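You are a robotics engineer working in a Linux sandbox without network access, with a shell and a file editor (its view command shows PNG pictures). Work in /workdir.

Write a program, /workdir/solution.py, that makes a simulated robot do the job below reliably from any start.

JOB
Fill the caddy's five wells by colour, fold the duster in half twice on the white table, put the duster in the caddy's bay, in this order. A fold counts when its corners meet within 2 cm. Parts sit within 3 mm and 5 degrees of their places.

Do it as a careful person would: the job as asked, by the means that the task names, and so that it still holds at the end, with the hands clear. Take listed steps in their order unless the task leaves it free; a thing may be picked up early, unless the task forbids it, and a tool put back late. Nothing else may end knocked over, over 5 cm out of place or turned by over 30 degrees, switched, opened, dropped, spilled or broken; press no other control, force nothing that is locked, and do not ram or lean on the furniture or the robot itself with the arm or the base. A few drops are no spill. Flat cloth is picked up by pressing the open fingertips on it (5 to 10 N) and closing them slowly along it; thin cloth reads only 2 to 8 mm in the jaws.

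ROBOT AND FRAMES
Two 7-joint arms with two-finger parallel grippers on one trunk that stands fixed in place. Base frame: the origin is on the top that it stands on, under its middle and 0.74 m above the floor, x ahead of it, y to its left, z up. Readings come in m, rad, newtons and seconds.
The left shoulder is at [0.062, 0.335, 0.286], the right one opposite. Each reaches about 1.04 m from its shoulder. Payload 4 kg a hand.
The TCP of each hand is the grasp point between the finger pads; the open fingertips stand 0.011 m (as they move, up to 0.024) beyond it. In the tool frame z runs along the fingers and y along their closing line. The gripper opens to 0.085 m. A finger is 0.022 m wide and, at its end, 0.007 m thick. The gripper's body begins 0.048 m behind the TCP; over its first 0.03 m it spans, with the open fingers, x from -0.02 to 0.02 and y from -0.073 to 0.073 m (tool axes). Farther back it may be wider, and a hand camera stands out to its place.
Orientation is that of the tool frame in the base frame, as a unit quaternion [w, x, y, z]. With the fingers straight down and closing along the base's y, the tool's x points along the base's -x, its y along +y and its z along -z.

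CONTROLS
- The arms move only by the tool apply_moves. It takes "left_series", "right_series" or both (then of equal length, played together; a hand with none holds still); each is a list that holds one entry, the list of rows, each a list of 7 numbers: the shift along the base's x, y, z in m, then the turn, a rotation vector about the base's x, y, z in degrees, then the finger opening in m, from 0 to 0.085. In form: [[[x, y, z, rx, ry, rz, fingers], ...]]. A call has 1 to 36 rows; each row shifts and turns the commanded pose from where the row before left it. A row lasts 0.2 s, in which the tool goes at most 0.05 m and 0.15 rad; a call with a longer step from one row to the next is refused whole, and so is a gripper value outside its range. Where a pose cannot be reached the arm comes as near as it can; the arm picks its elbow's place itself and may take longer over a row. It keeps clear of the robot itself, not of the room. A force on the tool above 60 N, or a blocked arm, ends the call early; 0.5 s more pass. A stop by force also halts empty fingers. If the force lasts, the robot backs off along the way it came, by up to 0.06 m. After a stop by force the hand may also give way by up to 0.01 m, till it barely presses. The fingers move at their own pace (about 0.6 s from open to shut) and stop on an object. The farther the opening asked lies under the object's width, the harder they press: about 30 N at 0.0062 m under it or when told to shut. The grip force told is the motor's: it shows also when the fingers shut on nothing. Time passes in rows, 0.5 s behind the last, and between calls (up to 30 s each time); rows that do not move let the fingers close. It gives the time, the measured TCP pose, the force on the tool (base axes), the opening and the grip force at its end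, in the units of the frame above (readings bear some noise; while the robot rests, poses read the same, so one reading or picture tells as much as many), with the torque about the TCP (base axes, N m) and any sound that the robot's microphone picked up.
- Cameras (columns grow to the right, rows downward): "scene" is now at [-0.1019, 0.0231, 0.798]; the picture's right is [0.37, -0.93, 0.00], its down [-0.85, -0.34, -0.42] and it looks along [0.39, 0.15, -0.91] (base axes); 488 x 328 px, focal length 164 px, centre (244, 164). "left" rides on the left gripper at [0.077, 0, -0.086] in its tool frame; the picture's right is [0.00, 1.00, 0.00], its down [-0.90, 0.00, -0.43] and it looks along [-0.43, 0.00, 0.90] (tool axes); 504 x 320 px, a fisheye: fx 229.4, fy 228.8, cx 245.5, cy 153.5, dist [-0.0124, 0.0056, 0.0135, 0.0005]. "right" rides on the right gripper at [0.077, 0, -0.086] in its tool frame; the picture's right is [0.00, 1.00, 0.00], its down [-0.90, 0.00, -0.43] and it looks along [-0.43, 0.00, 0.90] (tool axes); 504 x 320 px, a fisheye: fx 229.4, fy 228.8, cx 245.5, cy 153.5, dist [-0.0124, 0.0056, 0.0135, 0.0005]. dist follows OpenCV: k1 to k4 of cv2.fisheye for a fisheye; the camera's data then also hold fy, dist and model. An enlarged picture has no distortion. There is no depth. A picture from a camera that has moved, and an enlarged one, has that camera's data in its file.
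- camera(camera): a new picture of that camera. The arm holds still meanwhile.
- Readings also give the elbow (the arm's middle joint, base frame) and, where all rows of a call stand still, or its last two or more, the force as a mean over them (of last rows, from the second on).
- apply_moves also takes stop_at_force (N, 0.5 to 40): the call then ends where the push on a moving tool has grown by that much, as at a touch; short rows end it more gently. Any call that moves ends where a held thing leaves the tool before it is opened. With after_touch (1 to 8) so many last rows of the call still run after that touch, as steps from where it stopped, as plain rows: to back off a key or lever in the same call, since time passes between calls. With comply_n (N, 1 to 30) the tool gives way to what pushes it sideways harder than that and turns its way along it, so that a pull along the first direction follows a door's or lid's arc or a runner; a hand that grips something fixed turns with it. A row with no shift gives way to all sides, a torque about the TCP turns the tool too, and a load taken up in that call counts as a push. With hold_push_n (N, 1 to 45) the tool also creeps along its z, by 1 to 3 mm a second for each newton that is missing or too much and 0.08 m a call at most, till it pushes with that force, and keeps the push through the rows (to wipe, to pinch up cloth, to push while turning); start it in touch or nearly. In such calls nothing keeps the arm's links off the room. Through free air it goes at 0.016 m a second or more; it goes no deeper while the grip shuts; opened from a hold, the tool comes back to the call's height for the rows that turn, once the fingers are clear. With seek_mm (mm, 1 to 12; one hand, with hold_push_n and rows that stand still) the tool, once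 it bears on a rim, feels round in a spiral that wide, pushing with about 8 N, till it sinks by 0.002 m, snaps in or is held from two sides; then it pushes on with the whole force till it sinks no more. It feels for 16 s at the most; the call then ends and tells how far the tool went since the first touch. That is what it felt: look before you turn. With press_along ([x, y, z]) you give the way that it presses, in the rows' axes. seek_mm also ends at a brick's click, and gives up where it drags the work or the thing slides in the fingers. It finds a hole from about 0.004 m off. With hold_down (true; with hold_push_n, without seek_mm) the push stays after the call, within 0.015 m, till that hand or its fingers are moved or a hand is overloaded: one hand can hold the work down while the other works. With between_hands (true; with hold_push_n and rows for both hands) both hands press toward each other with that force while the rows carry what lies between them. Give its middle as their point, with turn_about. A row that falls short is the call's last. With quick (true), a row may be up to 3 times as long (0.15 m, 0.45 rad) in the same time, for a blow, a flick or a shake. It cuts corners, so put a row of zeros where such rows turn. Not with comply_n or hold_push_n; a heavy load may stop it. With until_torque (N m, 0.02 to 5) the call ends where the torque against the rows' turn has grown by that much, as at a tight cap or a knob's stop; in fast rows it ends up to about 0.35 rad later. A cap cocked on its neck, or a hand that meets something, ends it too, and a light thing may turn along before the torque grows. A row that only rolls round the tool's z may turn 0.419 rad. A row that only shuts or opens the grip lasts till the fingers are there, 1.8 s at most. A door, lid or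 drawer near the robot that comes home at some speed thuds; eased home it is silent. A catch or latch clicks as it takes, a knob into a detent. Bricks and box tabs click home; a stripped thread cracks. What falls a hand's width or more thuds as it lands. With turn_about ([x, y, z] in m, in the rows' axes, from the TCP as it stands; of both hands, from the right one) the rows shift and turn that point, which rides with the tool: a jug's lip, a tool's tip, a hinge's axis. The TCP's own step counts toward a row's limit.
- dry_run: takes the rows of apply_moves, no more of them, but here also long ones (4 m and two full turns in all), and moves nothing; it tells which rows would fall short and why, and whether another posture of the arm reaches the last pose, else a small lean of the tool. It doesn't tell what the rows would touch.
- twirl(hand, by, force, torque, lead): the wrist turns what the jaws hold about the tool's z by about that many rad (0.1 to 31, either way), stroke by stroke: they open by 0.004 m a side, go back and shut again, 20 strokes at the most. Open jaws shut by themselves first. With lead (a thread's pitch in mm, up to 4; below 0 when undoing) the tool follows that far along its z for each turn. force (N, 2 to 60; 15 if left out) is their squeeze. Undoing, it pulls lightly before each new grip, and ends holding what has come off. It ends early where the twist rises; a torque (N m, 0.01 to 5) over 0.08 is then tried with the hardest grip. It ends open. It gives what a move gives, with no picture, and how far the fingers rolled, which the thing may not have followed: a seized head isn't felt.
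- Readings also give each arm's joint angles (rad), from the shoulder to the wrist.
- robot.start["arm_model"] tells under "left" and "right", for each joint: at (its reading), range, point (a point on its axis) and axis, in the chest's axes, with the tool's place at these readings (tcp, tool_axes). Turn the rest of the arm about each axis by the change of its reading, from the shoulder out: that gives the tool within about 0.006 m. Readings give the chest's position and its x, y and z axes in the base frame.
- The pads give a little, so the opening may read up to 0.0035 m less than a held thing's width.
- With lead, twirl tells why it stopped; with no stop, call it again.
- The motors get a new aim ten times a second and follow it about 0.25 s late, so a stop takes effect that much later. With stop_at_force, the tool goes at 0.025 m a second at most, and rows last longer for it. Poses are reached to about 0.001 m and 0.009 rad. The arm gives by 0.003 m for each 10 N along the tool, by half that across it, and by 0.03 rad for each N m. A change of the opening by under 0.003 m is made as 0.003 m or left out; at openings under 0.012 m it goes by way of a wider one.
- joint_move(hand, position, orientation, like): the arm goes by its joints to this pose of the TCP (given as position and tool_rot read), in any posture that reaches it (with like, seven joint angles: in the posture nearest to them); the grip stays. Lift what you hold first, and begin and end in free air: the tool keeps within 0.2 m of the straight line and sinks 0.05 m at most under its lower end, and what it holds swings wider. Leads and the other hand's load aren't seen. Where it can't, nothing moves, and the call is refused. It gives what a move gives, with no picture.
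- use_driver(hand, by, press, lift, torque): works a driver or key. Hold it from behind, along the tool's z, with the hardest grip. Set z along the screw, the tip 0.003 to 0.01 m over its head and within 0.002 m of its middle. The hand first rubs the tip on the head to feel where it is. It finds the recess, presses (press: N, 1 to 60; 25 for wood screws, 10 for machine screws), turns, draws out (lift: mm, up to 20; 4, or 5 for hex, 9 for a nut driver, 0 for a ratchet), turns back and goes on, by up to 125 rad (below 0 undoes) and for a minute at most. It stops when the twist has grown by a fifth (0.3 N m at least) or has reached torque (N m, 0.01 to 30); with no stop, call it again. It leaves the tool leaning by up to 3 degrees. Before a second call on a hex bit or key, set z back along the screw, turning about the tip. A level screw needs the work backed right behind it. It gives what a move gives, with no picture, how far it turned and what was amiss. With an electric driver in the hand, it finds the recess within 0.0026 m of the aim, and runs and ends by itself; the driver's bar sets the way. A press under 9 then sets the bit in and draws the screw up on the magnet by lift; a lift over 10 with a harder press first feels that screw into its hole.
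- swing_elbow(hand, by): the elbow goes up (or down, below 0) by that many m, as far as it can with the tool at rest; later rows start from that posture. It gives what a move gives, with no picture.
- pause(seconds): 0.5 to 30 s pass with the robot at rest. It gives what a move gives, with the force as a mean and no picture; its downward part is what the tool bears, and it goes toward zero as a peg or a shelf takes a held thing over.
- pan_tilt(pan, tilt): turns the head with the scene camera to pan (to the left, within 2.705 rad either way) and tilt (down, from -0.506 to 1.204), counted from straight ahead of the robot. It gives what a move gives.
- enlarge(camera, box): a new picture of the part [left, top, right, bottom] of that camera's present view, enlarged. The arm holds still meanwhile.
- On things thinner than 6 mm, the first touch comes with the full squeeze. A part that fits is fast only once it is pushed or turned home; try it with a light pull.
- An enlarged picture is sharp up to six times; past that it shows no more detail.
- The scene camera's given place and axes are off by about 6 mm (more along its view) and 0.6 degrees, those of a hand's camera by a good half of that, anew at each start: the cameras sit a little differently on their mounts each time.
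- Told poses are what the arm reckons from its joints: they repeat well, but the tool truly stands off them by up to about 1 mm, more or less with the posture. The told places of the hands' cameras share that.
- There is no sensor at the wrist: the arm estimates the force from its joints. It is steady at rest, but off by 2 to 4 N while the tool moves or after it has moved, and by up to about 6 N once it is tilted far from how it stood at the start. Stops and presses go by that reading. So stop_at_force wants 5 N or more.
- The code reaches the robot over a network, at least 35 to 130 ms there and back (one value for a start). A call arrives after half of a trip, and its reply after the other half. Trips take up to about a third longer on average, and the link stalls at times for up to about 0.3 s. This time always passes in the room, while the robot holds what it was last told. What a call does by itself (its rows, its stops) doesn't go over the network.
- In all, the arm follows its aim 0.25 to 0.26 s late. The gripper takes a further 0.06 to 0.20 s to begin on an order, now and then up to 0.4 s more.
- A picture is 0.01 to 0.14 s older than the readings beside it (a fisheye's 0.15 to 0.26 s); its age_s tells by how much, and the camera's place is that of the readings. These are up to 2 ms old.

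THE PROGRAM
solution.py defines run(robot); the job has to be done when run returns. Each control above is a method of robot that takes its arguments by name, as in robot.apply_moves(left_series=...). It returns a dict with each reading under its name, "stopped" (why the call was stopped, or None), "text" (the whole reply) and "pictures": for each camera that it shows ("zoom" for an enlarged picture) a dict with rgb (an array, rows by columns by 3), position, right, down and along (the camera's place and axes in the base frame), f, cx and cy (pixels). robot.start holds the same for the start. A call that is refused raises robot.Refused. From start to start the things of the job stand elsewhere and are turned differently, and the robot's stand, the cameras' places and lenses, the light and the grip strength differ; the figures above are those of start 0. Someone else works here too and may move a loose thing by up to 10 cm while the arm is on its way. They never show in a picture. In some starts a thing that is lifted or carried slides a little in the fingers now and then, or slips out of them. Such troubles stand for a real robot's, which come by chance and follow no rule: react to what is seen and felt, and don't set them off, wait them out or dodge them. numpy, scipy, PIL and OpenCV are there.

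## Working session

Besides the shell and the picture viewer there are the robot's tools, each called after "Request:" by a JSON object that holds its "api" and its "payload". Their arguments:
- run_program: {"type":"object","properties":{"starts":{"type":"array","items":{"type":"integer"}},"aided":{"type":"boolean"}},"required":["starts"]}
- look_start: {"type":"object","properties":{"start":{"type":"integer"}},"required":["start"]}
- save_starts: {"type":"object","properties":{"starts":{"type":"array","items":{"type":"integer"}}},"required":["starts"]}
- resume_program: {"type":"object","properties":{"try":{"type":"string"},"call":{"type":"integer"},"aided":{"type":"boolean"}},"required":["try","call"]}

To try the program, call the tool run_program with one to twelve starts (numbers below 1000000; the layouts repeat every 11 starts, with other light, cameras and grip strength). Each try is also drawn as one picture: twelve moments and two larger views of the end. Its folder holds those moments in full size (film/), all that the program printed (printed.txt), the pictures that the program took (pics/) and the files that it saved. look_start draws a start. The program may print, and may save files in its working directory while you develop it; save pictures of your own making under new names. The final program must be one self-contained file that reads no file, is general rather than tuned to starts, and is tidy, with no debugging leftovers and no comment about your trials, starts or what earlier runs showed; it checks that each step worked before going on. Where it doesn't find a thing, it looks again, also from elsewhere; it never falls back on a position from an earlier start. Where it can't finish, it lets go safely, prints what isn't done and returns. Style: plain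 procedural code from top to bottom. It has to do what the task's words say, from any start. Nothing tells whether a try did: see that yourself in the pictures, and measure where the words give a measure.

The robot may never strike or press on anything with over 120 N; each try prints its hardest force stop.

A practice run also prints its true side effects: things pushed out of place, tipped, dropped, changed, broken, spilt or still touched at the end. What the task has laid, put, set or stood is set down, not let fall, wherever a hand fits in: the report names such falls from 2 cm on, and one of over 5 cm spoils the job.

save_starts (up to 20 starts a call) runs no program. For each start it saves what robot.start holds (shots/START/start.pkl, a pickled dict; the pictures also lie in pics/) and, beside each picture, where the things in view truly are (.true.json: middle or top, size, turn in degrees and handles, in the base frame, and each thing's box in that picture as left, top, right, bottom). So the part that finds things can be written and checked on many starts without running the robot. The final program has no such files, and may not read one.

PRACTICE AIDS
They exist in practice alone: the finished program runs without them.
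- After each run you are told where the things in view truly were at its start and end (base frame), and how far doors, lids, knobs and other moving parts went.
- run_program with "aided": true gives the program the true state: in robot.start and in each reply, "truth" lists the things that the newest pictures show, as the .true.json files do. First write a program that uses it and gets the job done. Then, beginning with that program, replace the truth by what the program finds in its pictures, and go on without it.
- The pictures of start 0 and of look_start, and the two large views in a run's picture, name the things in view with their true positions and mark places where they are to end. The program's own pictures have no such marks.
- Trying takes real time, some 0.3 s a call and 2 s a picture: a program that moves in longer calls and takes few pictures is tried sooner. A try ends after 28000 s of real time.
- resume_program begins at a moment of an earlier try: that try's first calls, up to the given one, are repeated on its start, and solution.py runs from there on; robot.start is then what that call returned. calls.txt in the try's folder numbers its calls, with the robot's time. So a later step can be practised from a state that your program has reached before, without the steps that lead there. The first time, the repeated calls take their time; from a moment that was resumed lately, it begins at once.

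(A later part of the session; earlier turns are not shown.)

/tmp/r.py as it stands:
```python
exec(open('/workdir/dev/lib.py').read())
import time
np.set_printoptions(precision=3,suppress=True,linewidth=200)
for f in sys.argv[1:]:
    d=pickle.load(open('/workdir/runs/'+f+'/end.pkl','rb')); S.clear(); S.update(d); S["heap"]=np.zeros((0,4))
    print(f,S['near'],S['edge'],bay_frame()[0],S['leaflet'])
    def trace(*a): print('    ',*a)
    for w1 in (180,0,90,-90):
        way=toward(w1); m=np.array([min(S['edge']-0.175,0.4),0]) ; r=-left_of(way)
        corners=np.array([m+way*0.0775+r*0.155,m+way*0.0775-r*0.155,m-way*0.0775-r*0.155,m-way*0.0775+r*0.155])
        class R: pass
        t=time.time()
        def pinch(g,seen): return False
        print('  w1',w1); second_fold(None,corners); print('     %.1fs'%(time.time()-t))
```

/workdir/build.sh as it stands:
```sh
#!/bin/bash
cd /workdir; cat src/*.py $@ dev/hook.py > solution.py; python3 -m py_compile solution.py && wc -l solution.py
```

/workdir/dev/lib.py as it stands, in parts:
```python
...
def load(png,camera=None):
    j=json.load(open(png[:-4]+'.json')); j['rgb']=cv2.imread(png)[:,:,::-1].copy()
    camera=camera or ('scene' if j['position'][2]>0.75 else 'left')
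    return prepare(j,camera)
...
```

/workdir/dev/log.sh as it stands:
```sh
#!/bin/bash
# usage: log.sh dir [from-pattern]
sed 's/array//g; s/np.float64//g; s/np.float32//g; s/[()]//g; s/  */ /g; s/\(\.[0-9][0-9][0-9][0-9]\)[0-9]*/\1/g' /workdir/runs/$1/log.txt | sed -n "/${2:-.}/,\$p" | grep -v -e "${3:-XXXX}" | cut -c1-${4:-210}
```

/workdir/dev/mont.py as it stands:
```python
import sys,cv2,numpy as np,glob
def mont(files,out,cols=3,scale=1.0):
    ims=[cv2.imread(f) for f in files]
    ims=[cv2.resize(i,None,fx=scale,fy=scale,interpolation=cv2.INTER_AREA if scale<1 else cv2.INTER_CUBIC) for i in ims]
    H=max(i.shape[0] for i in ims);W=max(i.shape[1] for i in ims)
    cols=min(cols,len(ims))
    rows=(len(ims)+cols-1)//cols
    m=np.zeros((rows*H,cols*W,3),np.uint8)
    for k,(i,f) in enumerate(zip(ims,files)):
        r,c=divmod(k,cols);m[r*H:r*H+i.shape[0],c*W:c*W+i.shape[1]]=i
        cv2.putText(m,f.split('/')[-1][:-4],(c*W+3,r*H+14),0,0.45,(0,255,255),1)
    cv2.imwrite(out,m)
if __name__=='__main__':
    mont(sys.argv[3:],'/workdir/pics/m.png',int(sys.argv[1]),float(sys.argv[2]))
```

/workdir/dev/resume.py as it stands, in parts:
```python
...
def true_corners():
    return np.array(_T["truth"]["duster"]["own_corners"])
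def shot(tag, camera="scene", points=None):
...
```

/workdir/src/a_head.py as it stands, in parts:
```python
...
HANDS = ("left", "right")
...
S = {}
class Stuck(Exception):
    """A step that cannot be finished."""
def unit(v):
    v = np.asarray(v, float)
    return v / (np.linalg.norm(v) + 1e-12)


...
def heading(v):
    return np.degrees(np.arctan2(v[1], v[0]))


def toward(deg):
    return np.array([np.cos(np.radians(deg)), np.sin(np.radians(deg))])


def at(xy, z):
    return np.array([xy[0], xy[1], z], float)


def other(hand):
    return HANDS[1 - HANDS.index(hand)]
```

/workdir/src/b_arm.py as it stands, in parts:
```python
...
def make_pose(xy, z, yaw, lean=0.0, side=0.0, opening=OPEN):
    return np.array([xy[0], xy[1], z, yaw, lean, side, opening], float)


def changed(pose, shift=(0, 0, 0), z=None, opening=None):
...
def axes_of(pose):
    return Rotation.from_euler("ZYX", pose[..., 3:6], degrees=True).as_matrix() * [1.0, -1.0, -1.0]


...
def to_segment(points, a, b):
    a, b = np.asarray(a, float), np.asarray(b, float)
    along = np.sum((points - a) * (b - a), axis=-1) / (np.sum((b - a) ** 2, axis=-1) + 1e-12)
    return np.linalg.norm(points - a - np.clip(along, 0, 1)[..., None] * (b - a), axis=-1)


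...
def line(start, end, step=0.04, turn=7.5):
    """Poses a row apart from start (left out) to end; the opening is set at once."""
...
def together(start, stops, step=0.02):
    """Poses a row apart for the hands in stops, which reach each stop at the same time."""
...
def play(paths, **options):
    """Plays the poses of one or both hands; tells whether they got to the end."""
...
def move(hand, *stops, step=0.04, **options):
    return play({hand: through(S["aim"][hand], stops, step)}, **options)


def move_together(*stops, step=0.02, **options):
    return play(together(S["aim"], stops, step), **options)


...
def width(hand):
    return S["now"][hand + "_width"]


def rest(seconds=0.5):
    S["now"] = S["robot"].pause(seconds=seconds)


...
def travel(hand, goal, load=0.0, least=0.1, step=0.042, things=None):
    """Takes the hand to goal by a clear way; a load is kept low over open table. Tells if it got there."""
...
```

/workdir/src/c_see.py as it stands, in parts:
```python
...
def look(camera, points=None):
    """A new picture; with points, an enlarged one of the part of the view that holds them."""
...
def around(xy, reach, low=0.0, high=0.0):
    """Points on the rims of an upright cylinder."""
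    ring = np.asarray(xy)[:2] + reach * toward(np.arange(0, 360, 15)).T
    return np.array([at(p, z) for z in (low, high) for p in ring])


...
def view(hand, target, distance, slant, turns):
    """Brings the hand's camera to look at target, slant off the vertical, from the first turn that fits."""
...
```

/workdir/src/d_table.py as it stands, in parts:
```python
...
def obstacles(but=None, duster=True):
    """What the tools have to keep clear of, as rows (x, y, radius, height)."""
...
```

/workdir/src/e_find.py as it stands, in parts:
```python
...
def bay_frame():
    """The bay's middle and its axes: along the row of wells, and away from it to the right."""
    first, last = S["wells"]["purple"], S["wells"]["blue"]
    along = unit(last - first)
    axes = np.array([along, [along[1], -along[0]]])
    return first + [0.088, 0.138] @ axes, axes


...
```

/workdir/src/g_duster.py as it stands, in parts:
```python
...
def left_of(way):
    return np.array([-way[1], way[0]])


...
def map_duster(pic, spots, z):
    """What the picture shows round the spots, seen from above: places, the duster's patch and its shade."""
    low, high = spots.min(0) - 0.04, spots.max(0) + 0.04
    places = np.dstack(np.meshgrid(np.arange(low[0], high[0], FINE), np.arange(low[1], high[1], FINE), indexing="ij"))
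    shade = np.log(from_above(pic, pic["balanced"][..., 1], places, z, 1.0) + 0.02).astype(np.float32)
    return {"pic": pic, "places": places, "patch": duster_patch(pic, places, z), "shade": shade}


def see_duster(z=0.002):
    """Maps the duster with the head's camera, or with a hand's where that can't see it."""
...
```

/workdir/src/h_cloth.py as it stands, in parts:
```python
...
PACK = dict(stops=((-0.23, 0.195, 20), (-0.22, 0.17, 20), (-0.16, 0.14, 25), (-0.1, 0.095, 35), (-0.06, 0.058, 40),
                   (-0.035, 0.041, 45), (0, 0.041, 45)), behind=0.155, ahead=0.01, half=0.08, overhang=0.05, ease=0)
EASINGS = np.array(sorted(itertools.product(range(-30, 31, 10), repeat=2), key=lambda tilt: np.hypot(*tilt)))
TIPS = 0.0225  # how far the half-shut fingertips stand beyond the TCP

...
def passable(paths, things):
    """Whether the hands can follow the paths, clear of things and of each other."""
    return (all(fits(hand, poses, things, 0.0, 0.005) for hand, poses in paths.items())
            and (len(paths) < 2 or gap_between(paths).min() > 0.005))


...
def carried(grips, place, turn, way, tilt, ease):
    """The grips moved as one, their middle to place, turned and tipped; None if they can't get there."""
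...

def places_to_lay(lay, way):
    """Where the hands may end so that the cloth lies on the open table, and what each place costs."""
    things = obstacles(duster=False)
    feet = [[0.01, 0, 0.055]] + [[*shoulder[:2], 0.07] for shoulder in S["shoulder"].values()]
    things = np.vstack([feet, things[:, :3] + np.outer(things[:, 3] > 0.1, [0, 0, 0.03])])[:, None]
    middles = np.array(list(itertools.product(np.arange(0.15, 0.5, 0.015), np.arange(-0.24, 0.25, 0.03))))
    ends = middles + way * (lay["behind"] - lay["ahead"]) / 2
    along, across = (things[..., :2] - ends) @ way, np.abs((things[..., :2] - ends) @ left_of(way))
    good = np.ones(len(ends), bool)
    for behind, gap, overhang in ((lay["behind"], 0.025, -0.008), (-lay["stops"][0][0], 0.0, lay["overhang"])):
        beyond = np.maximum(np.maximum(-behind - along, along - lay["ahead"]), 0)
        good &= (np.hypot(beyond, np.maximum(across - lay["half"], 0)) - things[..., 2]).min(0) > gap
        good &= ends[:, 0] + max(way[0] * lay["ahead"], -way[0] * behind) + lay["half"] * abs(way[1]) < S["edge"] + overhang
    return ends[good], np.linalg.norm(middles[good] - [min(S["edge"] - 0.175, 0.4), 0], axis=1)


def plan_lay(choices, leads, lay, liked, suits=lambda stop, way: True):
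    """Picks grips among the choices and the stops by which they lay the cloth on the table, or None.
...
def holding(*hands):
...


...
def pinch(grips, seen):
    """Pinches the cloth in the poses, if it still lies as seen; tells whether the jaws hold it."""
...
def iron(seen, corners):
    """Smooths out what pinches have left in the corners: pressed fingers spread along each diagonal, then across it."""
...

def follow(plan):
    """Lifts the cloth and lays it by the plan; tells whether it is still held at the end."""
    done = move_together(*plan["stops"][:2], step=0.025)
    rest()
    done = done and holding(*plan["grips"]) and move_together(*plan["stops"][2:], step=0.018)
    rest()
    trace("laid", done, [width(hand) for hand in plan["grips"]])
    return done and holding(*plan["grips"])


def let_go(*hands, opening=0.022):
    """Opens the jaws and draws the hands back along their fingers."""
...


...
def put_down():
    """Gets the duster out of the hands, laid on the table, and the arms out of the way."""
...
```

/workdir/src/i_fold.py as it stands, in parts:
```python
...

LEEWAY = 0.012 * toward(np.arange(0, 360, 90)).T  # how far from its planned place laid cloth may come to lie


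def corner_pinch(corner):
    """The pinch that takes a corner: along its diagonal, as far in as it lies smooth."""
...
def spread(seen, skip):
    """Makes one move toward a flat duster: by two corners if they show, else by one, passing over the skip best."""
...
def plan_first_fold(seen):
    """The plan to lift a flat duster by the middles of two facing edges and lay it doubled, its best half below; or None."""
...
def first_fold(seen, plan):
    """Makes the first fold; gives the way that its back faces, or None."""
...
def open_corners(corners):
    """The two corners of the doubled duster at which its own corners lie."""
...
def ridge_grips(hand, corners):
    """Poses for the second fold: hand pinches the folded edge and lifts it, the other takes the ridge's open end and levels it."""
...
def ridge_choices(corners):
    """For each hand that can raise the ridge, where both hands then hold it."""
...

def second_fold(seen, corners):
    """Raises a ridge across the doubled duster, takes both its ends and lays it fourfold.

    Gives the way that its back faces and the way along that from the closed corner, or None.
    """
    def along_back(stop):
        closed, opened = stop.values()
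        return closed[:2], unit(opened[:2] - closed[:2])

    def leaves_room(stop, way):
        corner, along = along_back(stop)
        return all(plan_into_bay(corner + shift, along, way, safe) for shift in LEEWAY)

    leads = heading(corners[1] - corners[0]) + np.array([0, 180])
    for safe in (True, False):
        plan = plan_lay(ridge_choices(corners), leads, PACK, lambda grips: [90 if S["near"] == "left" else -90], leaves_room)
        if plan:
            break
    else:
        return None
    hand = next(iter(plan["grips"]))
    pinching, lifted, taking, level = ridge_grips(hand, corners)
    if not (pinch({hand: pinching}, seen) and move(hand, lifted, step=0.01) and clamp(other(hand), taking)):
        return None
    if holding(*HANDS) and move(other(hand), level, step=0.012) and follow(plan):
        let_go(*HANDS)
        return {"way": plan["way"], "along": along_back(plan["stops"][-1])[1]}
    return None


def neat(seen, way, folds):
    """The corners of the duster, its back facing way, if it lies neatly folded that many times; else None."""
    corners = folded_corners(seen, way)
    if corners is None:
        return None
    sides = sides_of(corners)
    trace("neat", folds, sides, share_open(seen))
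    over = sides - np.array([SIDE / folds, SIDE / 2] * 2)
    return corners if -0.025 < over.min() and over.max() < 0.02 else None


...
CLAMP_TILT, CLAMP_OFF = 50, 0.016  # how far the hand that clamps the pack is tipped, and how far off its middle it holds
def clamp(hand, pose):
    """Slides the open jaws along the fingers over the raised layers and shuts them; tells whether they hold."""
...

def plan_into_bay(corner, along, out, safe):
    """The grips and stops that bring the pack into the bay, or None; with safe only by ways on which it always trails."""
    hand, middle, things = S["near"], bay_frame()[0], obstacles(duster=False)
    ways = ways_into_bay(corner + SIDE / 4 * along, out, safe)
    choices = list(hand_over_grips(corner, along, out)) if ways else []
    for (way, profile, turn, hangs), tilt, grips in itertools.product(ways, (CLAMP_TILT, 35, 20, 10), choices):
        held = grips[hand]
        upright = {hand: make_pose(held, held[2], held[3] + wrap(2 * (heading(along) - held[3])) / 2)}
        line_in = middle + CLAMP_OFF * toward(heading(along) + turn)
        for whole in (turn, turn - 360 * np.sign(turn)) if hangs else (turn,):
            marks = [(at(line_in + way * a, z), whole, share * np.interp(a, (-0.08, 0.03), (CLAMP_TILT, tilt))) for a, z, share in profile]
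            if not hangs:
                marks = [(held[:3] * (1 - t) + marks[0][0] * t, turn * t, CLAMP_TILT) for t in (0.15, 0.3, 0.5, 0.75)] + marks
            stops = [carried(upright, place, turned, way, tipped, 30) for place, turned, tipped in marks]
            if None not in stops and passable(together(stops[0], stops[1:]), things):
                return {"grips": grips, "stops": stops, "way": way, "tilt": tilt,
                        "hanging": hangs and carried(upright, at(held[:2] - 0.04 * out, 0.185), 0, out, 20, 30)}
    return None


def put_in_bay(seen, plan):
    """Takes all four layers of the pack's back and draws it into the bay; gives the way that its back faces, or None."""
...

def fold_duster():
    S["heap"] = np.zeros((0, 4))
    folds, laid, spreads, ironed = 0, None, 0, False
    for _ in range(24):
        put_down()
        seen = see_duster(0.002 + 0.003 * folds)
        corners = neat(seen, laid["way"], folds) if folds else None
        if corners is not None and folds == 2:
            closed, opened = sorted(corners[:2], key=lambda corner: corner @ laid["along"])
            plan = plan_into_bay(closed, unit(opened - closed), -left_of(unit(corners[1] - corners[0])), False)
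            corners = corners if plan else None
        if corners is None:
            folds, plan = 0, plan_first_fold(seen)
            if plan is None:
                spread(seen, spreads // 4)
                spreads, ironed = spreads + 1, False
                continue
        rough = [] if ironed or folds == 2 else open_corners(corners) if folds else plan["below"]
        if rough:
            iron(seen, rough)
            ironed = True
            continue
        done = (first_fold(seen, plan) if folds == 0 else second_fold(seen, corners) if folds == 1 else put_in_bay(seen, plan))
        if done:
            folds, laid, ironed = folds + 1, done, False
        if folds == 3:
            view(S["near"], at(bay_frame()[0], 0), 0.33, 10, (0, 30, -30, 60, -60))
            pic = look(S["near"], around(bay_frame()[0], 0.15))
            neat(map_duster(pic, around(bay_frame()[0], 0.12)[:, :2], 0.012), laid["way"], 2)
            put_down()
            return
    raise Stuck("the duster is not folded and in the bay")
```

```bash
cd /workdir; python3 - <<'E'
p='src/i_fold.py'; s=open(p).read()
s=s.replace('''            marks = [(at(line_in + way * a, z), whole, share * np.interp(a, (-0.08, 0.03), (CLAMP_TILT, tilt))) for a, z, share in profile]
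''','''            tilts = [share * np.interp(a, (-0.08, 0.03), (CLAMP_TILT, tilt)) for a, _, share in profile]
            marks = [(at(line_in + way * (a - 0.00025 * (CLAMP_TILT - tipped)), z), whole, tipped) for (a, z, _), tipped in zip(profile, tilts)]
''')
open(p,'w').write(s)
E
python3 /tmp/r.py 010_start7 010_start2 010_start8 2>&1 | grep -A2 "^010\|w1 180" | grep -v "^--"; sed -i 's/m=np.array(\[min(S\[.edge.\]-0.175,0.4),0\])/m=np.array([min(S["edge"]-0.175,0.33),0.06])/' /tmp/r.py;  python3 /tmp/r.py 010_start2 010_start8 010_start10 2>&1 | grep -v "no plan"
```

```text
010_start7 left 0.4400000000000003 [0.272 0.524] [-0.143  0.267 -1.15 ]
  w1 180
     plan 0.06570177034330703 -15.0 [0.259 0.966] [0.289 0.07 ] {'right': array([180.,  10.,   0.]), 'left': array([0., 7., 0.])}
     0.8s
010_start2 right 0.6050000000000004 [ 0.076 -0.576] [  0.414  -0.349 190.061]
  w1 180
     no plan 0 0
     no plan 0 0
010_start8 right 0.6050000000000004 [ 0.074 -0.58 ] [  0.397  -0.449 189.704]
  w1 180
     no plan 0 0
     no plan 0 0
010_start2 right 0.6050000000000004 [ 0.076 -0.576] [  0.414  -0.349 190.061]
  w1 180
     33.5s
  w1 0
     34.3s
  w1 90
     0.5s
  w1 -90
     14.1s
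010_start8 right 0.6050000000000004 [ 0.074 -0.58 ] [  0.397  -0.449 189.704]
  w1 180
     plan 0.1665458508564682 0.0 [ 0. -1.] [0.33  0.048] {'left': array([-180.,   10.,    0.]), 'right': array([0., 7., 0.])}
     4.3s
  w1 0
     plan 0.18251864978993604 0.0 [ 0. -1.] [0.36  0.078] {'right': array([ 0., 10.,  0.]), 'left': array([-180.,    7.,    0.])}
     5.6s
  w1 90
     16.8s
  w1 -90
     16.7s
010_start10 right 0.6050000000000004 [ 0.077 -0.574] [  0.388  -0.469 190.646]
  w1 180
     plan 0.151418897835786 0.0 [ 0. -1.] [0.315 0.017] {'left': array([-180.,   10.,    0.]), 'right': array([-0.,  7.,  0.])}
     3.2s
  w1 0
     plan 0.15928371790121398 0.0 [ 0. -1.] [0.345 0.048] {'right': array([ 0., 10.,  0.]), 'left': array([-180.,    7.,    0.])}
     4.2s
  w1 90
     16.8s
  w1 -90
     16.8s
```

```bash
cd /workdir; cat > /tmp/r4.py <<'E'
exec(open('/workdir/dev/lib.py').read())
np.set_printoptions(precision=3,suppress=True,linewidth=200)
d=pickle.load(open('/workdir/runs/010_start2/end.pkl','rb')); S.clear(); S.update(d); S["heap"]=np.zeros((0,4))
things=obstacles(duster=False)
for w1 in (180,0):
  way=toward(w1); m=np.array([0.33,0.06]); r=-left_of(way)
  corners=np.array([m+way*0.0775+r*0.155,m+way*0.0775-r*0.155,m-way*0.0775-r*0.155,m-way*0.0775+r*0.155])
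  grips=ridge_choices(corners)[0]; print(w1,list(grips),' dirs -45 -60 -75 -90 -105 -120; y .21 .. 0')
  for x in np.arange(0.39,0.2,-0.03):
    row=[]
    for dr in (-45,-60,-75,-90,-105,-120):
        t=''; w=toward(dr)
        for y in np.arange(0.21,-0.01,-0.03):
            end=np.array([x,y]); stops=[carried(grips,at(end+b*w,z),dr+90,w,tl,0) for b,z,tl in PACK['stops']]
            L=None not in stops and passable(together(stops[0],stops[1:],0.05),things)
            k=0
            if stops[-1]:
                c,o=stops[-1].values(); al=unit(o[:2]-c[:2])
                k=sum(plan_into_bay(c[:2]+sh,al,w,True) is not None for sh in LEEWAY)
            t+=('*' if k==4 else '+' if k else 'L') if L else ('s' if k else '.')
        row.append(t)
    print('%.2f'%x,' | '.join(row))
E
time python3 /tmp/r4.py
```

```text
180 ['left', 'right']  dirs -45 -60 -75 -90 -105 -120; y .21 .. 0
0.39 ........ | sss..... | s....... | ss...... | sssss... | ssss....
0.36 ........ | ss...... | s....... | ssss.... | ssssss.. | ssss....
0.33 ssss.... | ss.LLL.. | s....... | ssssss.. | ssss.... | .ss.....
0.30 sss..... | ss..L... | sssss... | .ssssss. | .ss..... | .s...L..
0.27 sss..... | ss...... | sssssss. | ..sssss. | .....s.. | ........
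0.24 ssss.... | sssss+ss | .sssssss | ..s..... | ........ | ........
0.21 ssss.... | ssssssss | .s....ss | ........ | ........ | ........
0 ['left', 'right']  dirs -45 -60 -75 -90 -105 -120; y .21 .. 0
0.39 ........ | ........ | ........ | ........ | s....... | ssss....
0.36 ........ | ........ | ........ | ........ | sss..... | ssss....
0.33 ........ | ........ | ........ | ........ | ssss.... | sssL....
0.30 ........ | ........ | ........ | ........ | sss..... | ssLLL...
0.27 ........ | ........ | ........ | ........ | ss...... | ss..L...
0.24 ........ | ........ | ........ | ........ | ss...... | ........
0.21 ........ | ........ | ........ | ss...... | ........ | ........
real	0m39.937s
user	0m39.344s
sys	0m0.695s
```

```bash
cd /workdir; sed -i 's/ridge_choices(corners)\[0\]/ridge_choices(corners)[-1]/' /tmp/r4.py; python3 /tmp/r4.py
```

```text
180 ['right', 'left']  dirs -45 -60 -75 -90 -105 -120; y .21 .. 0
0.39 ........ | ........ | ........ | ........ | ssss.... | ssss....
0.36 ........ | ........ | ........ | ........ | sssss... | ssss....
0.33 ........ | ........ | ........ | ........ | ssss.... | .ssLLL..
0.30 ........ | ........ | ........ | ........ | .ss..... | .s......
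0.27 ........ | ........ | ........ | ........ | ........ | ........
0.24 ........ | ........ | ........ | ..s..... | ........ | ........
0.21 ........ | ........ | ........ | ........ | ........ | ........
0 ['right', 'left']  dirs -45 -60 -75 -90 -105 -120; y .21 .. 0
0.39 ........ | ss...... | s....... | sss..... | ssssss.. | ssss....
0.36 .sss.... | s....... | s....... | sssss... | sssss... | ssss....
0.33 ssss.... | ss..LL.. | ss...... | ssssss.. | ssss.... | sss.....
0.30 sss..... | ss..L... | ssssss.. | ssssss.. | sss..... | .s...L..
0.27 sss.LL.. | ss...... | sssssss. | ssss.... | ss....L. | .s......
0.24 sss..... | ssssssss | ssssssss | sss..... | ss...... | ........
0.21 ssss.... | ssssssss | ss...... | ss...... | ........ | ........
```

```bash
cd /workdir; python3 - <<'E'
p='src/h_cloth.py'; s=open(p).read()
s=s.replace('''def places_to_lay(lay, way):
    """Where the hands may end so that the cloth lies on the open table, and what each place costs."""
    things = obstacles(duster=False)
    feet = [[0.01, 0, 0.055]] + [[*shoulder[:2], 0.07] for shoulder in S["shoulder"].values()]
    things = np.vstack([feet, things[:, :3] + np.outer(things[:, 3] > 0.1, [0, 0, 0.03])])[:, None]
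''','''def in_cloths_way():
    """What the cloth has to keep clear of on the table, as rows (x, y, radius)."""
    things = obstacles(duster=False)
    feet = [[0.01, 0, 0.055]] + [[*shoulder[:2], 0.07] for shoulder in S["shoulder"].values()]
    return np.vstack([feet, things[:, :3] + np.outer(things[:, 3] > 0.1, [0, 0, 0.03])])


def places_to_lay(lay, way):
    """Where the hands may end so that the cloth lies on the open table, and what each place costs."""
    things = in_cloths_way()[:, None]
''')
s=s.replace('''def follow(plan):''','''def turned(points, turn):
    return points @ np.array([toward(turn), toward(turn + 90)])


def slide(seen, corners, suits):
    """Slides the folded duster under pressed fingers to the nearest place whose corners suit; gives its turn, or None."""
    middle, things = corners.mean(0), in_cloths_way()

    def moved(place, turn, share=1.0):
        return middle + share * (place - middle) + turned(corners - middle, share * turn)

    def clear(tips):
        return tips[:, 0].max() < S["edge"] - 0.015 and all(
            (to_segment(things[:, :2], a, b) - things[:, 2]).min() > 0 for a, b in zip(tips, np.roll(tips, 1, axis=0)))

    places = np.array(list(itertools.product(np.arange(0.2, 0.5, 0.02), np.arange(-0.21, 0.28, 0.03))))
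    for place, turn in sorted(itertools.product(places, range(-180, 180, 15)),
                              key=lambda goal: np.linalg.norm(goal[0] - middle) + 0.001 * abs(goal[1])):
        if not (all(clear(moved(place, turn, share)) for share in (1, 0.8, 0.6))
                and all(suits(moved(place, turn) + shift) for shift in LEEWAY)):
            continue
        for hand in sorted(HANDS, key=lambda hand: abs(np.linalg.norm(S["shoulder"][hand][:2] - (place + middle) / 2) - 0.42)):
            yaw = heading((place + middle) / 2 - S["shoulder"][hand][:2])
            start, end = make_pose(middle, 0.02, yaw - turn / 2, opening=0.08), make_pose(place, 0.02, yaw + turn / 2, opening=0.08)
            if passable({hand: line(start, end)}, obstacles(duster=False)):
                trace("slide", hand, middle, place, turn)
                if not touch({hand: start}, seen):
                    return 0
                start = S["aim"][hand]
                play({hand: np.vstack([start, line(start, changed(end, z=start[2]), 0.012, 5.5)])}, hold_push_n=5, press_along=[0, 0, -1])
                move(hand, changed(S["aim"][hand], z=0.09))
                return S["aim"][hand][3] - start[3]
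    return None


def follow(plan):''')
s=s.replace('''TIPS = 0.0225 ''','''LEEWAY = 0.012 * toward(np.arange(0, 360, 90)).T  # how far from its planned place cloth may come to lie
TIPS = 0.0225 ''')
open(p,'w').write(s)
p='src/i_fold.py'; s=open(p).read()
s=s.replace('''LEEWAY = 0.012 * toward(np.arange(0, 360, 90)).T  # how far from its planned place laid cloth may come to lie


''','')
a=s.index('def second_fold'); b=s.index('def neat(')
s=s[:a]+'''def plan_second_fold(corners):
    leads = heading(corners[1] - corners[0]) + np.array([0, 180])
    choices = ridge_choices(corners)
    return plan_lay(choices, leads, PACK, lambda grips: [90 if S["near"] == "left" else -90]) if choices else None


def second_fold(seen, corners, plan):
    """Raises a ridge across the doubled duster, takes both its ends and lays it fourfold.

    Gives the way that its back faces and which of the back's corners is the closed one, or None.
    """
    hand = next(iter(plan["grips"]))
    pinching, lifted, taking, level = ridge_grips(hand, corners)
    if not (pinch({hand: pinching}, seen) and move(hand, lifted, step=0.01) and clamp(other(hand), taking)):
        return None
    if holding(*HANDS) and move(other(hand), level, step=0.012) and follow(plan):
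        let_go(*HANDS)
        return {"way": plan["way"], "closed": int(plan["lead"] @ (corners[1] - corners[0]) < 0)}
    return None


'''+s[b:]
s=s.replace('''def plan_into_bay(corner, along, out, safe):
    """The grips and stops that bring the pack into the bay, or None; with safe only by ways on which it always trails."""
    hand, middle, things = S["near"], bay_frame()[0], obstacles(duster=False)
''','''def plan_into_bay(corners, closed, safe=True):
    """The grips and stops that bring the pack into the bay, or None; with safe only by ways on which it always trails."""
    hand, middle, things = S["near"], bay_frame()[0], obstacles(duster=False)
    corner, along, out = corners[closed], unit(corners[1 - closed] - corners[closed]), -left_of(unit(corners[1] - corners[0]))
''')
a=s.index('def fold_duster')
s=s[:a]+'''def fold_duster():
    S["heap"] = np.zeros((0, 4))
    folds, laid, spreads, ironed = 0, None, 0, False
    for _ in range(30):
        put_down()
        seen = see_duster(0.002 + 0.003 * folds)
        corners = neat(seen, laid["way"], folds) if folds else None
        if corners is None:
            folds, plan = 0, plan_first_fold(seen)
            if plan is None:
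                spread(seen, spreads // 4)
                spreads, ironed = spreads + 1, False
                continue
        else:
            planner = plan_second_fold if folds == 1 else lambda tips: plan_into_bay(tips, laid["closed"])
            plan = planner(corners)
            turn = None if plan else slide(seen, corners, ridge_choices if folds == 1 else planner)
            if turn is not None:
                laid["way"] = turned(laid["way"], turn)
                continue
            plan = plan or (folds == 2 and plan_into_bay(corners, laid["closed"], safe=False))
            if not plan:
                raise Stuck("the arms have no room to go on with the folded duster")
        rough = [] if ironed or folds == 2 else open_corners(corners) if folds else plan["below"]
        if rough:
            iron(seen, rough)
            ironed = True
            continue
        done = first_fold(seen, plan) if folds == 0 else second_fold(seen, corners, plan) if folds == 1 else put_in_bay(seen, plan)
        if done:
            folds, laid, ironed = folds + 1, done, False
        if folds == 3:
            view(S["near"], at(bay_frame()[0], 0), 0.33, 10, (0, 30, -30, 60, -60))
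            pic = look(S["near"], around(bay_frame()[0], 0.15))
            neat(map_duster(pic, around(bay_frame()[0], 0.12)[:, :2], 0.012), laid["way"], 2)
            put_down()
            return
    raise Stuck("the duster is not folded and in the bay")
'''
open(p,'w').write(s)
E
cat > /tmp/r.py <<'E'
exec(open('/workdir/dev/lib.py').read())
import time
np.set_printoptions(precision=3,suppress=True,linewidth=200)
def rect(m,way,w,l):
    r=-left_of(way); return np.array([m+way*l+r*w,m+way*l-r*w,m-way*l-r*w,m-way*l+r*w])
for f in sys.argv[1:]:
    d=pickle.load(open('/workdir/runs/'+f+'/end.pkl','rb')); S.clear(); S.update(d); S["heap"]=np.zeros((0,4))
    print(f,S['near'],S['edge'])
    def trace(*a): print('    ',*a)
    def touch(g,s): return False
    for w1 in (180,0):
        t=time.time(); corners=rect(np.array([min(S['edge']-0.175,0.33),0.03]),toward(w1),0.155,0.0775)
        print('  w1',w1); plan=plan_second_fold(corners)
        if not plan: continue
        closed=int(plan["lead"] @ (corners[1] - corners[0]) < 0)
        end=np.mean([p[:2] for p in plan['stops'][-1].values()],0); pack=rect(end-0.075*plan['way'],plan['way'],0.0775,0.0775)
        A=next(iter(plan['stops'][-1].values())); print('     closed ok',np.linalg.norm(pack[closed]-A[:2])<0.03)
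        p=plan_into_bay(pack,closed)
        if p: print('     direct',p['way'],p['tilt'])
        else: slide(None,pack,lambda c:plan_into_bay(c,closed))
        print('     %.1fs'%(time.time()-t))
E
python3 /tmp/r.py 010_start4 010_start7 010_start2 010_start8 010_start10
```

```text
010_start4 left 0.4875000000000004
  w1 180
     plan 0.02837843321078914 0.0 [0. 1.] [0.315 0.072] {'right': array([180.,  10.,   0.]), 'left': array([0., 7., 0.])}
     closed ok True
     direct [0.002 1.   ] 50
     0.4s
  w1 0
     plan 0.027925000759646844 0.0 [0. 1.] [0.315 0.072] {'left': array([-0., 10.,  0.]), 'right': array([180.,   7.,   0.])}
     closed ok True
     direct [0.002 1.   ] 50
     0.4s
010_start7 left 0.4400000000000003
  w1 180
     plan 0.06548384908175009 -15.0 [0.259 0.966] [0.289 0.07 ] {'right': array([180.,  10.,   0.]), 'left': array([0., 7., 0.])}
     closed ok True
     direct [-0.  1.] 50
     0.4s
  w1 0
     plan 0.029090461042277894 0.0 [0. 1.] [0.27  0.072] {'left': array([ 0., 10.,  0.]), 'right': array([180.,   7.,   0.])}
     closed ok True
     slide left [ 0.27  -0.002] [0.26 0.  ] -15
     0.4s
010_start2 right 0.6050000000000004
  w1 180
     plan 0.21933803320254305 -15.0 [-0.259 -0.966] [0.281 0.05 ] {'left': array([-180.,   10.,    0.]), 'right': array([0., 7., 0.])}
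     closed ok True
     slide left [0.301 0.122] [0.32 0.15] 15
     5.0s
  w1 0
     plan 0.23074564540672798 -30.0 [-0.5   -0.866] [0.309 0.057] {'right': array([ 0., 10.,  0.]), 'left': array([-180.,    7.,    0.])}
     closed ok True
     slide left [0.346 0.122] [0.32 0.15] 30
     6.4s
010_start8 right 0.6050000000000004
  w1 180
     plan 0.12813453123390867 15.0 [ 0.259 -0.966] [ 0.394 -0.01 ] {'left': array([-180.,   10.,    0.]), 'right': array([-0.,  7.,  0.])}
     closed ok True
     slide left [0.374 0.062] [0.34 0.12] -15
     3.4s
  w1 0
     plan 0.11274350220712288 15.0 [ 0.259 -0.966] [ 0.379 -0.04 ] {'right': array([-0., 10.,  0.]), 'left': array([-180.,    7.,    0.])}
     closed ok True
     slide left [0.359 0.032] [0.32 0.09] -15
     2.5s
010_start10 right 0.6050000000000004
  w1 180
     plan 0.11313763467007225 15.0 [ 0.259 -0.966] [ 0.379 -0.04 ] {'left': array([-180.,   10.,    0.]), 'right': array([0., 7., 0.])}
     closed ok True
     slide left [0.359 0.032] [0.34 0.12] -15
     3.9s
  w1 0
     plan 0.08695435669981535 0.0 [ 0. -1.] [ 0.405 -0.012] {'right': array([-0., 10.,  0.]), 'left': array([-180.,    7.,    0.])}
     closed ok True
     slide left [0.405 0.062] [0.42 0.12] -15
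     1.7s
```

```bash
cd /workdir; cat dev/c1.py; ./build.sh dev/resume.py dev/c1.py
```

```text
def experiment():
    fold_duster()
2268 solution.py
```

Request:
{"api": "resume_program", "payload": {"try": "038_start4", "call": 224, "aided": true}}

```text
start 4: the program ran to its end; ended at 868 s after 263 calls; force stops 0; side effects: none; picture: runs/051_start4/film.png
truly, at the start (base frame, m): glue stick middle [0.225, -0.04, 0.046], turned -166.0 degrees; oil bottle middle [0.364, 0.069, 0.044], turned -101.0 degrees; nozzle tube middle [0.066, -0.2, 0.031], turned 100.0 degrees; paste bottle middle [0.392, -0.232, 0.035], turned -137.0 degrees; grease pot middle [0.186, 0.043, 0.025], turned 23.0 degrees; duster middle [0.295, 0.25, 0.021], its own corners [[0.33, 0.265, 0.001], [0.254, 0.355, 0.001], [0.351, 0.279, 0.001], [0.233, 0.133, 0.001]], 24% lying open; white table top [0.14, 0.25, 0.0], turned -90.0 degrees; caddy's bay top [0.323, 0.575, 0.004], turned -90.0 degrees; care caddy middle [0.29, 0.575, 0.011], turned 90.0 degrees
truly, at the end (base frame, m): glue stick middle [0.189, 0.484, 0.05], turned -10.0 degrees; oil bottle middle [0.189, 0.527, 0.048], turned -32.0 degrees; nozzle tube middle [0.189, 0.569, 0.035], turned 159.0 degrees; paste bottle middle [0.188, 0.609, 0.039], turned -48.0 degrees; grease pot middle [0.188, 0.655, 0.029], turned 134.0 degrees; duster middle [0.314, 0.561, 0.009], its own corners [[0.374, 0.469, 0.008], [0.373, 0.469, 0.01], [0.368, 0.472, 0.016], [0.377, 0.492, 0.014]], 26% lying open; white table top [0.14, 0.25, 0.0], turned -90.0 degrees; caddy's bay top [0.325, 0.573, 0.004], turned -90.0 degrees; care caddy middle [0.293, 0.573, 0.011], turned 90.0 degrees
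```

```bash
cd /workdir; dev/log.sh 051_start4 . "unmoved" 200; python3 dev/mont.py 3 0.7 runs/051_start4/s*.png
```

```text
[224 344s] restored /workdir/runs/038_start4/at224.pkl
[229 348s] TRUE 1 seen [[472, 140, 8], [173, 133, 1], [181, -63, 3], [475, -102, 3]] 0.82 dist [196, 242, 297, 299, 355, 383]
[229 348s] plan 0.0509 88.4833 [-1. -0.] [ 0.245 -0. ] {'left': [1.5167, 0. , 0. ], 'right': [1.5167, 0. , 0. ]}
[229 348s] below 3
[263 404s] TRUE 2 seen [[473, 148, 6], [167, 141, 1], [173, -48, 3], [466, -98, 3]] 0.83 dist [189, 246, 297, 306, 358, 383]
[263 404s] corners [[0.1651, 0.137 ], 1.0, 1.0, 0.0779, [0.4715, 0.1455], 1.0, 1.0, 0.0339, [ 0.1708, -0.0577], 0.9271, 0.6666, 0.0779, [ 0.472 , -0.1079], 0.8866, 0.3333, 0.0779]
[263 404s] plan 0.0405 -80.5421 [-1. -0.] [ 0.185 -0. ] {'left': [-40., 0., 0.], 'right': [35., 0., 0.]}
[274 430s] pinched ['left', 0.026, 0.0016, 'right', 0.026, 0.0036]
[278 444s] laid True [0.0008, 0.002]
[291 464s] TRUE 3 seen [[386, -136, 9], [359, 176, 1], [328, 98, 1], [130, -118, 25]] 0.65 dist [84, 241, 257, 294, 313, 373]
[291 464s] corners [[0.358 , 0.1749], 1.0, 1.0, 0.0779, [ 0.3895, -0.1365], 1.0, 1.0, 0.0779, [0.1975, 0.1585], 0.9, 1.0, 0.0779]
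[291 464s] plan 0.0065 -5.7713 [1. 0.] [0.445 0. ] {'left': [-35., 0., 0.], 'right': [45., 0., 0.]}
[302 488s] pinched ['left', 0.0257, 0.004, 'right', 0.0253, 0.0]
[313 514s] TRUE 4 seen [[393, -125, 5], [359, 176, 1], [336, 107, 1], [135, -106, 25]] 0.63 dist [73, 239, 259, 294, 303, 361]
[313 514s] corners [[ 0.3925, -0.1275], 1.0, 1.0, 0.0779, [0.3592, 0.1707], 0.96, 1.0, 0.0399]
[313 514s] plan 0.0065 -6.3585 [1. 0.] [0.445 0. ] {'right': [45., 0., 0.], 'left': [-40., 0., 0.]}
[324 536s] pinched ['right', 0.0256, 0.0012, 'left', 0.0255, 0.0028]
[328 549s] laid True [0.0012, 0.0028]
[341 569s] TRUE 5 seen [[456, -144, 7], [485, 152, 1], [183, 194, 1], [176, -105, 30]] 0.97 dist [284, 297, 300, 305, 403, 435]
[341 569s] plan 0.0554 94.6415 [-1. -0.] [ 0.245 -0. ] {'left': [-4.6415, 0. , 0. ], 'right': [-4.6415, 0. , 0. ]}
[341 569s] below 2
[363 608s] TRUE 6 seen [[460, -132, 4], [492, 178, 1], [179, 208, 1], [175, -92, 30]] 0.99 dist [289, 301, 312, 314, 417, 441]
[363 608s] plan 0.0559 95.1955 [-1. -0.] [ 0.245 -0. ] {'left': [-5.1955, 0. , 0. ], 'right': [-5.1955, 0. , 0. ]}
[363 608s] below 2
[374 634s] pinched ['left', 0.0256, 0.0036, 'right', 0.0259, 0.0064]
[378 645s] laid True [0.0032, 0.0024]
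[391 671s] TRUE 7 seen [[390, 152, 3], [389, 152, 1], [385, -162, 3], [372, -140, 31]] 0.5 dist [2, 38, 294, 294, 314, 314]
[391 671s] neat 1 [0.3137 0.1515 0.3144 0.1546] 0.5111
[391 671s] plan 0.0284 0.062 [0. 1.] [0.315 0.0725] {'right': [178.3998, 10. , 0. ], 'left': [-1.6002, 7. , 0. ]}
[423 739s] TRUE 8 seen [[376, 153, 2], [379, 149, 1], [363, -164, 5], [366, -156, 7]] 0.51 dist [5, 9, 305, 309, 313, 317]
[423 739s] neat 1 [0.3121 0.1511 0.3165 0.1513] 0.5077
[423 739s] plan 0.0285 2.3595 [0. 1.] [0.315 0.0725] {'right': [176.8316, 10. , 0. ], 'left': [-3.1684, 7. , 0. ]}
[431 756s] pinched ['right', 0.0265, 0.004]
[437 768s] clamp 0.0048 0.0036
[442 780s] laid True [0.0036, 0.0044]
[449 789s] NOTE ['right hand out of reach, approached as far as the arm can: row 2 row 2: the arm would meet the other arm; short by 0.003 m and 0.0 rad']
[452 796s] NOTE ['right hand out of reach, approached as far as the arm can: row 1 row 1: joint 6 at its end 1 is at the shoulder; short by 0.018 m and 0.017 rad']
[455 804s] TRUE 9 seen [[381, -73, 1], [383, -80, 3], [388, -81, 6], [393, -67, 9]] 0.27 dist [6, 8, 12, 15, 16, 17]
[455 804s] neat 2 [0.1557 0.1544 0.1675 0.1639] 0.2675
[455 804s] bay plan [0.0015 1. ] 50 {'right': [ 0.2496, 0.068 , 0.025 , 134.4491, 0. , 0. , 0.036 ], 'left': [ 0.3135, 0.0801, 0.04 , -0.5509, 10. , -50. , 0.036 ]} False [[ -0.3401, -0.3026, -49.9993
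[463 819s] pinched ['right', 0.0275, 0.002]
[469 835s] clamp 0.0028 0.002
[481 861s] TRUE 10 seen [[374, 469, 8], [373, 469, 10], [368, 472, 16], [377, 492, 14]] 0.26 dist [2, 8, 10, 22, 24, 24]
[481 861s] neat 2 [0.1462 0.1511 0.1607 0.1556] 0.2528
[487 868s] END wall 1029.2631 cpu 11.1784
```

View /workdir/pics/m.png

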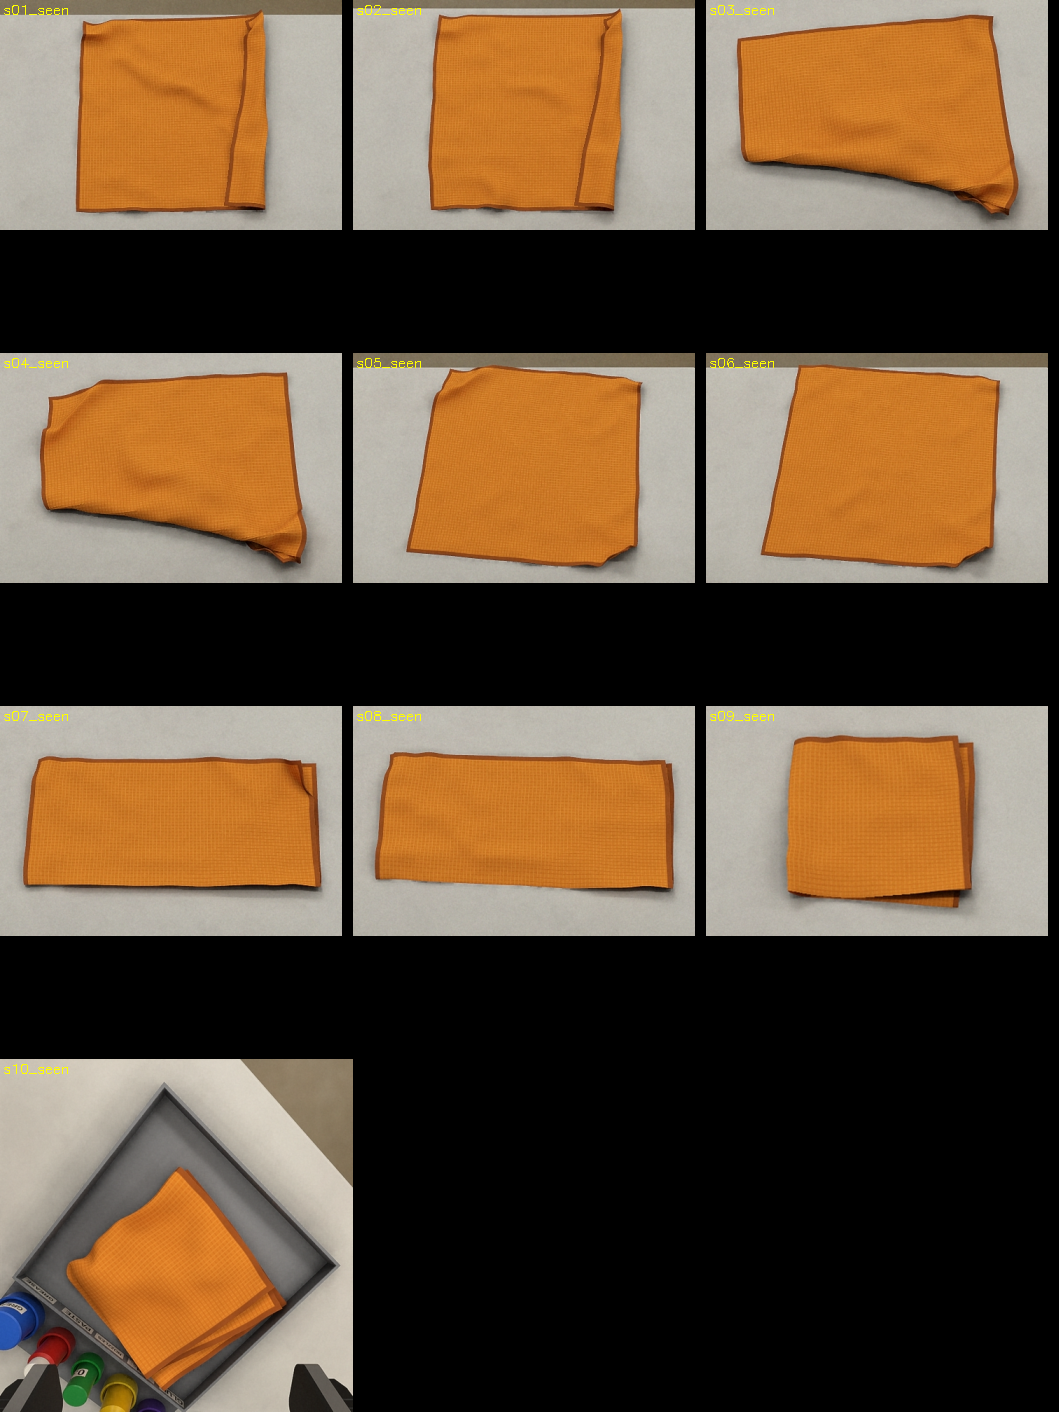

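```bash
cd /workdir; cat > dev/c2.py <<'E'
def tell(tag):
    look("scene"); c = true_corners() * 1000; d = np.linalg.norm(c[:, None] - c, axis=2)
    trace(tag, c.round().astype(int).tolist(), "0-1", (c[0] - c[1]).round().astype(int).tolist(), "3-2", (c[3] - c[2]).round().astype(int).tolist(), int(d.max()), width("left"), width("right"))
def experiment():
    seen = see_duster(0.005); corners = neat(seen, toward(180), 1); plan = plan_second_fold(corners)
    hand = next(iter(plan["grips"])); B = other(hand)
    pinching, lifted, taking, level = ridge_grips(hand, corners)
    pinch({hand: pinching}, seen); tell("pinched"); move(hand, lifted, step=0.01); rest(); tell("lifted")
    side = make_pose(taking[:2] + [0.16, 0.0], 0.06, taking[3], 50, opening=0.085)
    travel(B, changed(taking, -0.08 * axes_of(taking)[:, 2])); rest(); shot("tent", B, around(taking[:2], 0.07, 0, 0.05))
    move(B, taking, step=0.012); rest(); tell("in"); shot("in", B, around(taking[:2], 0.05, 0, 0.05))
    play({B: np.array([changed(taking, opening=o) for o in np.linspace(taking[6], 0, 5)])}); rest(); tell("shut"); shot("shut", B, around(taking[:2], 0.05, 0, 0.05))
    move(B, level, step=0.012); rest(); tell("level")
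    move_together(*plan["stops"][:2], step=0.025); rest(); tell("hang")
    for stop in plan["stops"][2:]:
        move_together(stop, step=0.018); tell("lay")
    let_go(*HANDS); tell("free")
E
echo 051_start4/at423.pkl > dev/states.txt; ./build.sh dev/resume.py dev/c2.py; grep -c . runs/051_start4/calls.txt; sed -n '421,424p' runs/051_start4/calls.txt; grep "73[89]\.\|739\." runs/051_start4/calls.txt
```

```text
2283 solution.py
487
421 738.6 s apply_moves
422 738.7 s enlarge
423 738.8 s enlarge
424 739.2 s dry_run
421 738.6 s apply_moves
422 738.7 s enlarge
423 738.8 s enlarge
424 739.2 s dry_run
```

Request:
{"api": "resume_program", "payload": {"try": "051_start4", "call": 423, "aided": true}}

```text
start 4: the program ran to its end; ended at 792 s after 47 calls; force stops 0; side effects: none; picture: runs/052_start4/film.png
truly, at the start (base frame, m): glue stick middle [0.225, -0.04, 0.046], turned -166.0 degrees; oil bottle middle [0.364, 0.069, 0.044], turned -101.0 degrees; nozzle tube middle [0.066, -0.2, 0.031], turned 100.0 degrees; paste bottle middle [0.392, -0.232, 0.035], turned -137.0 degrees; grease pot middle [0.186, 0.043, 0.025], turned 23.0 degrees; duster middle [0.295, 0.25, 0.021], its own corners [[0.33, 0.265, 0.001], [0.254, 0.355, 0.001], [0.351, 0.279, 0.001], [0.233, 0.133, 0.001]], 24% lying open; white table top [0.14, 0.25, 0.0], turned -90.0 degrees; caddy's bay top [0.323, 0.575, 0.004], turned -90.0 degrees; care caddy middle [0.29, 0.575, 0.011], turned 90.0 degrees
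truly, at the end (base frame, m): glue stick middle [0.189, 0.484, 0.05], turned -10.0 degrees; oil bottle middle [0.189, 0.527, 0.048], turned -32.0 degrees; nozzle tube middle [0.189, 0.569, 0.035], turned 159.0 degrees; paste bottle middle [0.188, 0.609, 0.039], turned -48.0 degrees; grease pot middle [0.188, 0.655, 0.029], turned 134.0 degrees; duster middle [0.315, -0.001, 0.004], its own corners [[0.385, -0.073, 0.001], [0.384, -0.082, 0.003], [0.388, -0.082, 0.006], [0.393, -0.068, 0.011]], 26% lying open; white table top [0.14, 0.25, 0.0], turned -90.0 degrees; caddy's bay top [0.325, 0.573, 0.004], turned -90.0 degrees; leaflet middle [-0.109, 0.396, 0.133], turned 90.0 degrees
```

```bash
cd /workdir; dev/log.sh 052_start4 . "unmoved\|shot" 200; python3 dev/mont.py 3 0.8 runs/052_start4/s0[234]*.png
```

```text
[423 739s] restored /workdir/runs/051_start4/at423.pkl
[425 739s] TRUE 1 seen [[376, 153, 2], [379, 149, 1], [363, -164, 5], [366, -156, 7]] 0.51 dist [5, 9, 305, 309, 313, 317]
[425 739s] neat 1 [0.3122 0.1512 0.3168 0.1515] 0.5077
[425 739s] plan 0.0285 2.3873 [0. 1.] [0.315 0.0725] {'right': [176.7744, 10. , 0. ], 'left': [-3.2256, 7. , 0. ]}
[433 755s] pinched ['right', 0.0266, 0.004]
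[434 755s] pinched [[361, 152, 3], [365, 148, 1], [348, -162, 4], [351, -155, 7]] 0-1 [-4, 4, 2] 3-2 [3, 7, 3] 314 0.08 0.004
[437 758s] lifted [[345, 127, 3], [349, 123, 1], [334, -143, 3], [338, -135, 7]] 0-1 [-4, 4, 2] 3-2 [4, 8, 4] 270 0.08 0.0036
[444 767s] in [[344, 125, 3], [348, 122, 1], [330, -140, 3], [333, -132, 7]] 0-1 [-4, 3, 2] 3-2 [3, 8, 4] 265 0.0552 0.0036
[448 773s] shut [[345, 122, 2], [348, 120, 1], [340, -126, 3], [342, -118, 7]] 0-1 [-3, 2, 1] 3-2 [2, 8, 4] 248 0.0052 0.0036
[452 775s] level [[358, 106, 2], [361, 104, 1], [358, -108, 4], [361, -99, 6]] 0-1 [-3, 2, 1] 3-2 [3, 9, 2] 214 0.0048 0.0036
[455 780s] hang [[381, -163, 31], [383, -164, 25], [385, -180, 27], [391, -189, 45]] 0-1 [-2, 1, 6] 3-2 [6, -9, 18] 33 0.0048 0.0036
[457 781s] lay [[380, -149, 5], [382, -151, 1], [383, -171, 2], [390, -181, 20]] 0-1 [-2, 2, 4] 3-2 [7, -10, 18] 36 0.0048 0.0036
[459 784s] lay [[382, -142, 1], [382, -152, 1], [384, -161, 2], [391, -150, 4]] 0-1 [0, 10, 0] 3-2 [7, 11, 2] 19 0.0048 0.0036
[461 785s] lay [[381, -132, 1], [380, -141, 3], [383, -149, 5], [389, -139, 10]] 0-1 [1, 9, -2] 3-2 [6, 10, 5] 17 0.0044 0.0036
[463 787s] lay [[383, -121, 1], [383, -130, 3], [386, -134, 6], [391, -122, 11]] 0-1 [0, 9, -2] 3-2 [5, 12, 5] 14 0.0044 0.0036
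[465 788s] lay [[385, -108, 1], [384, -116, 3], [388, -117, 6], [394, -103, 11]] 0-1 [1, 8, -2] 3-2 [6, 14, 5] 18 0.0048 0.0036
[467 789s] lay [[385, -73, 1], [385, -82, 3], [388, -82, 6], [394, -67, 11]] 0-1 [0, 9, -2] 3-2 [6, 15, 5] 19 0.0048 0.0036
[470 792s] free [[385, -73, 1], [384, -82, 3], [388, -82, 6], [393, -68, 11]] 0-1 [1, 9, -2] 3-2 [5, 14, 5] 18 0.0216 0.0216
[470 792s] END wall 858.2009 cpu 1.7145
```

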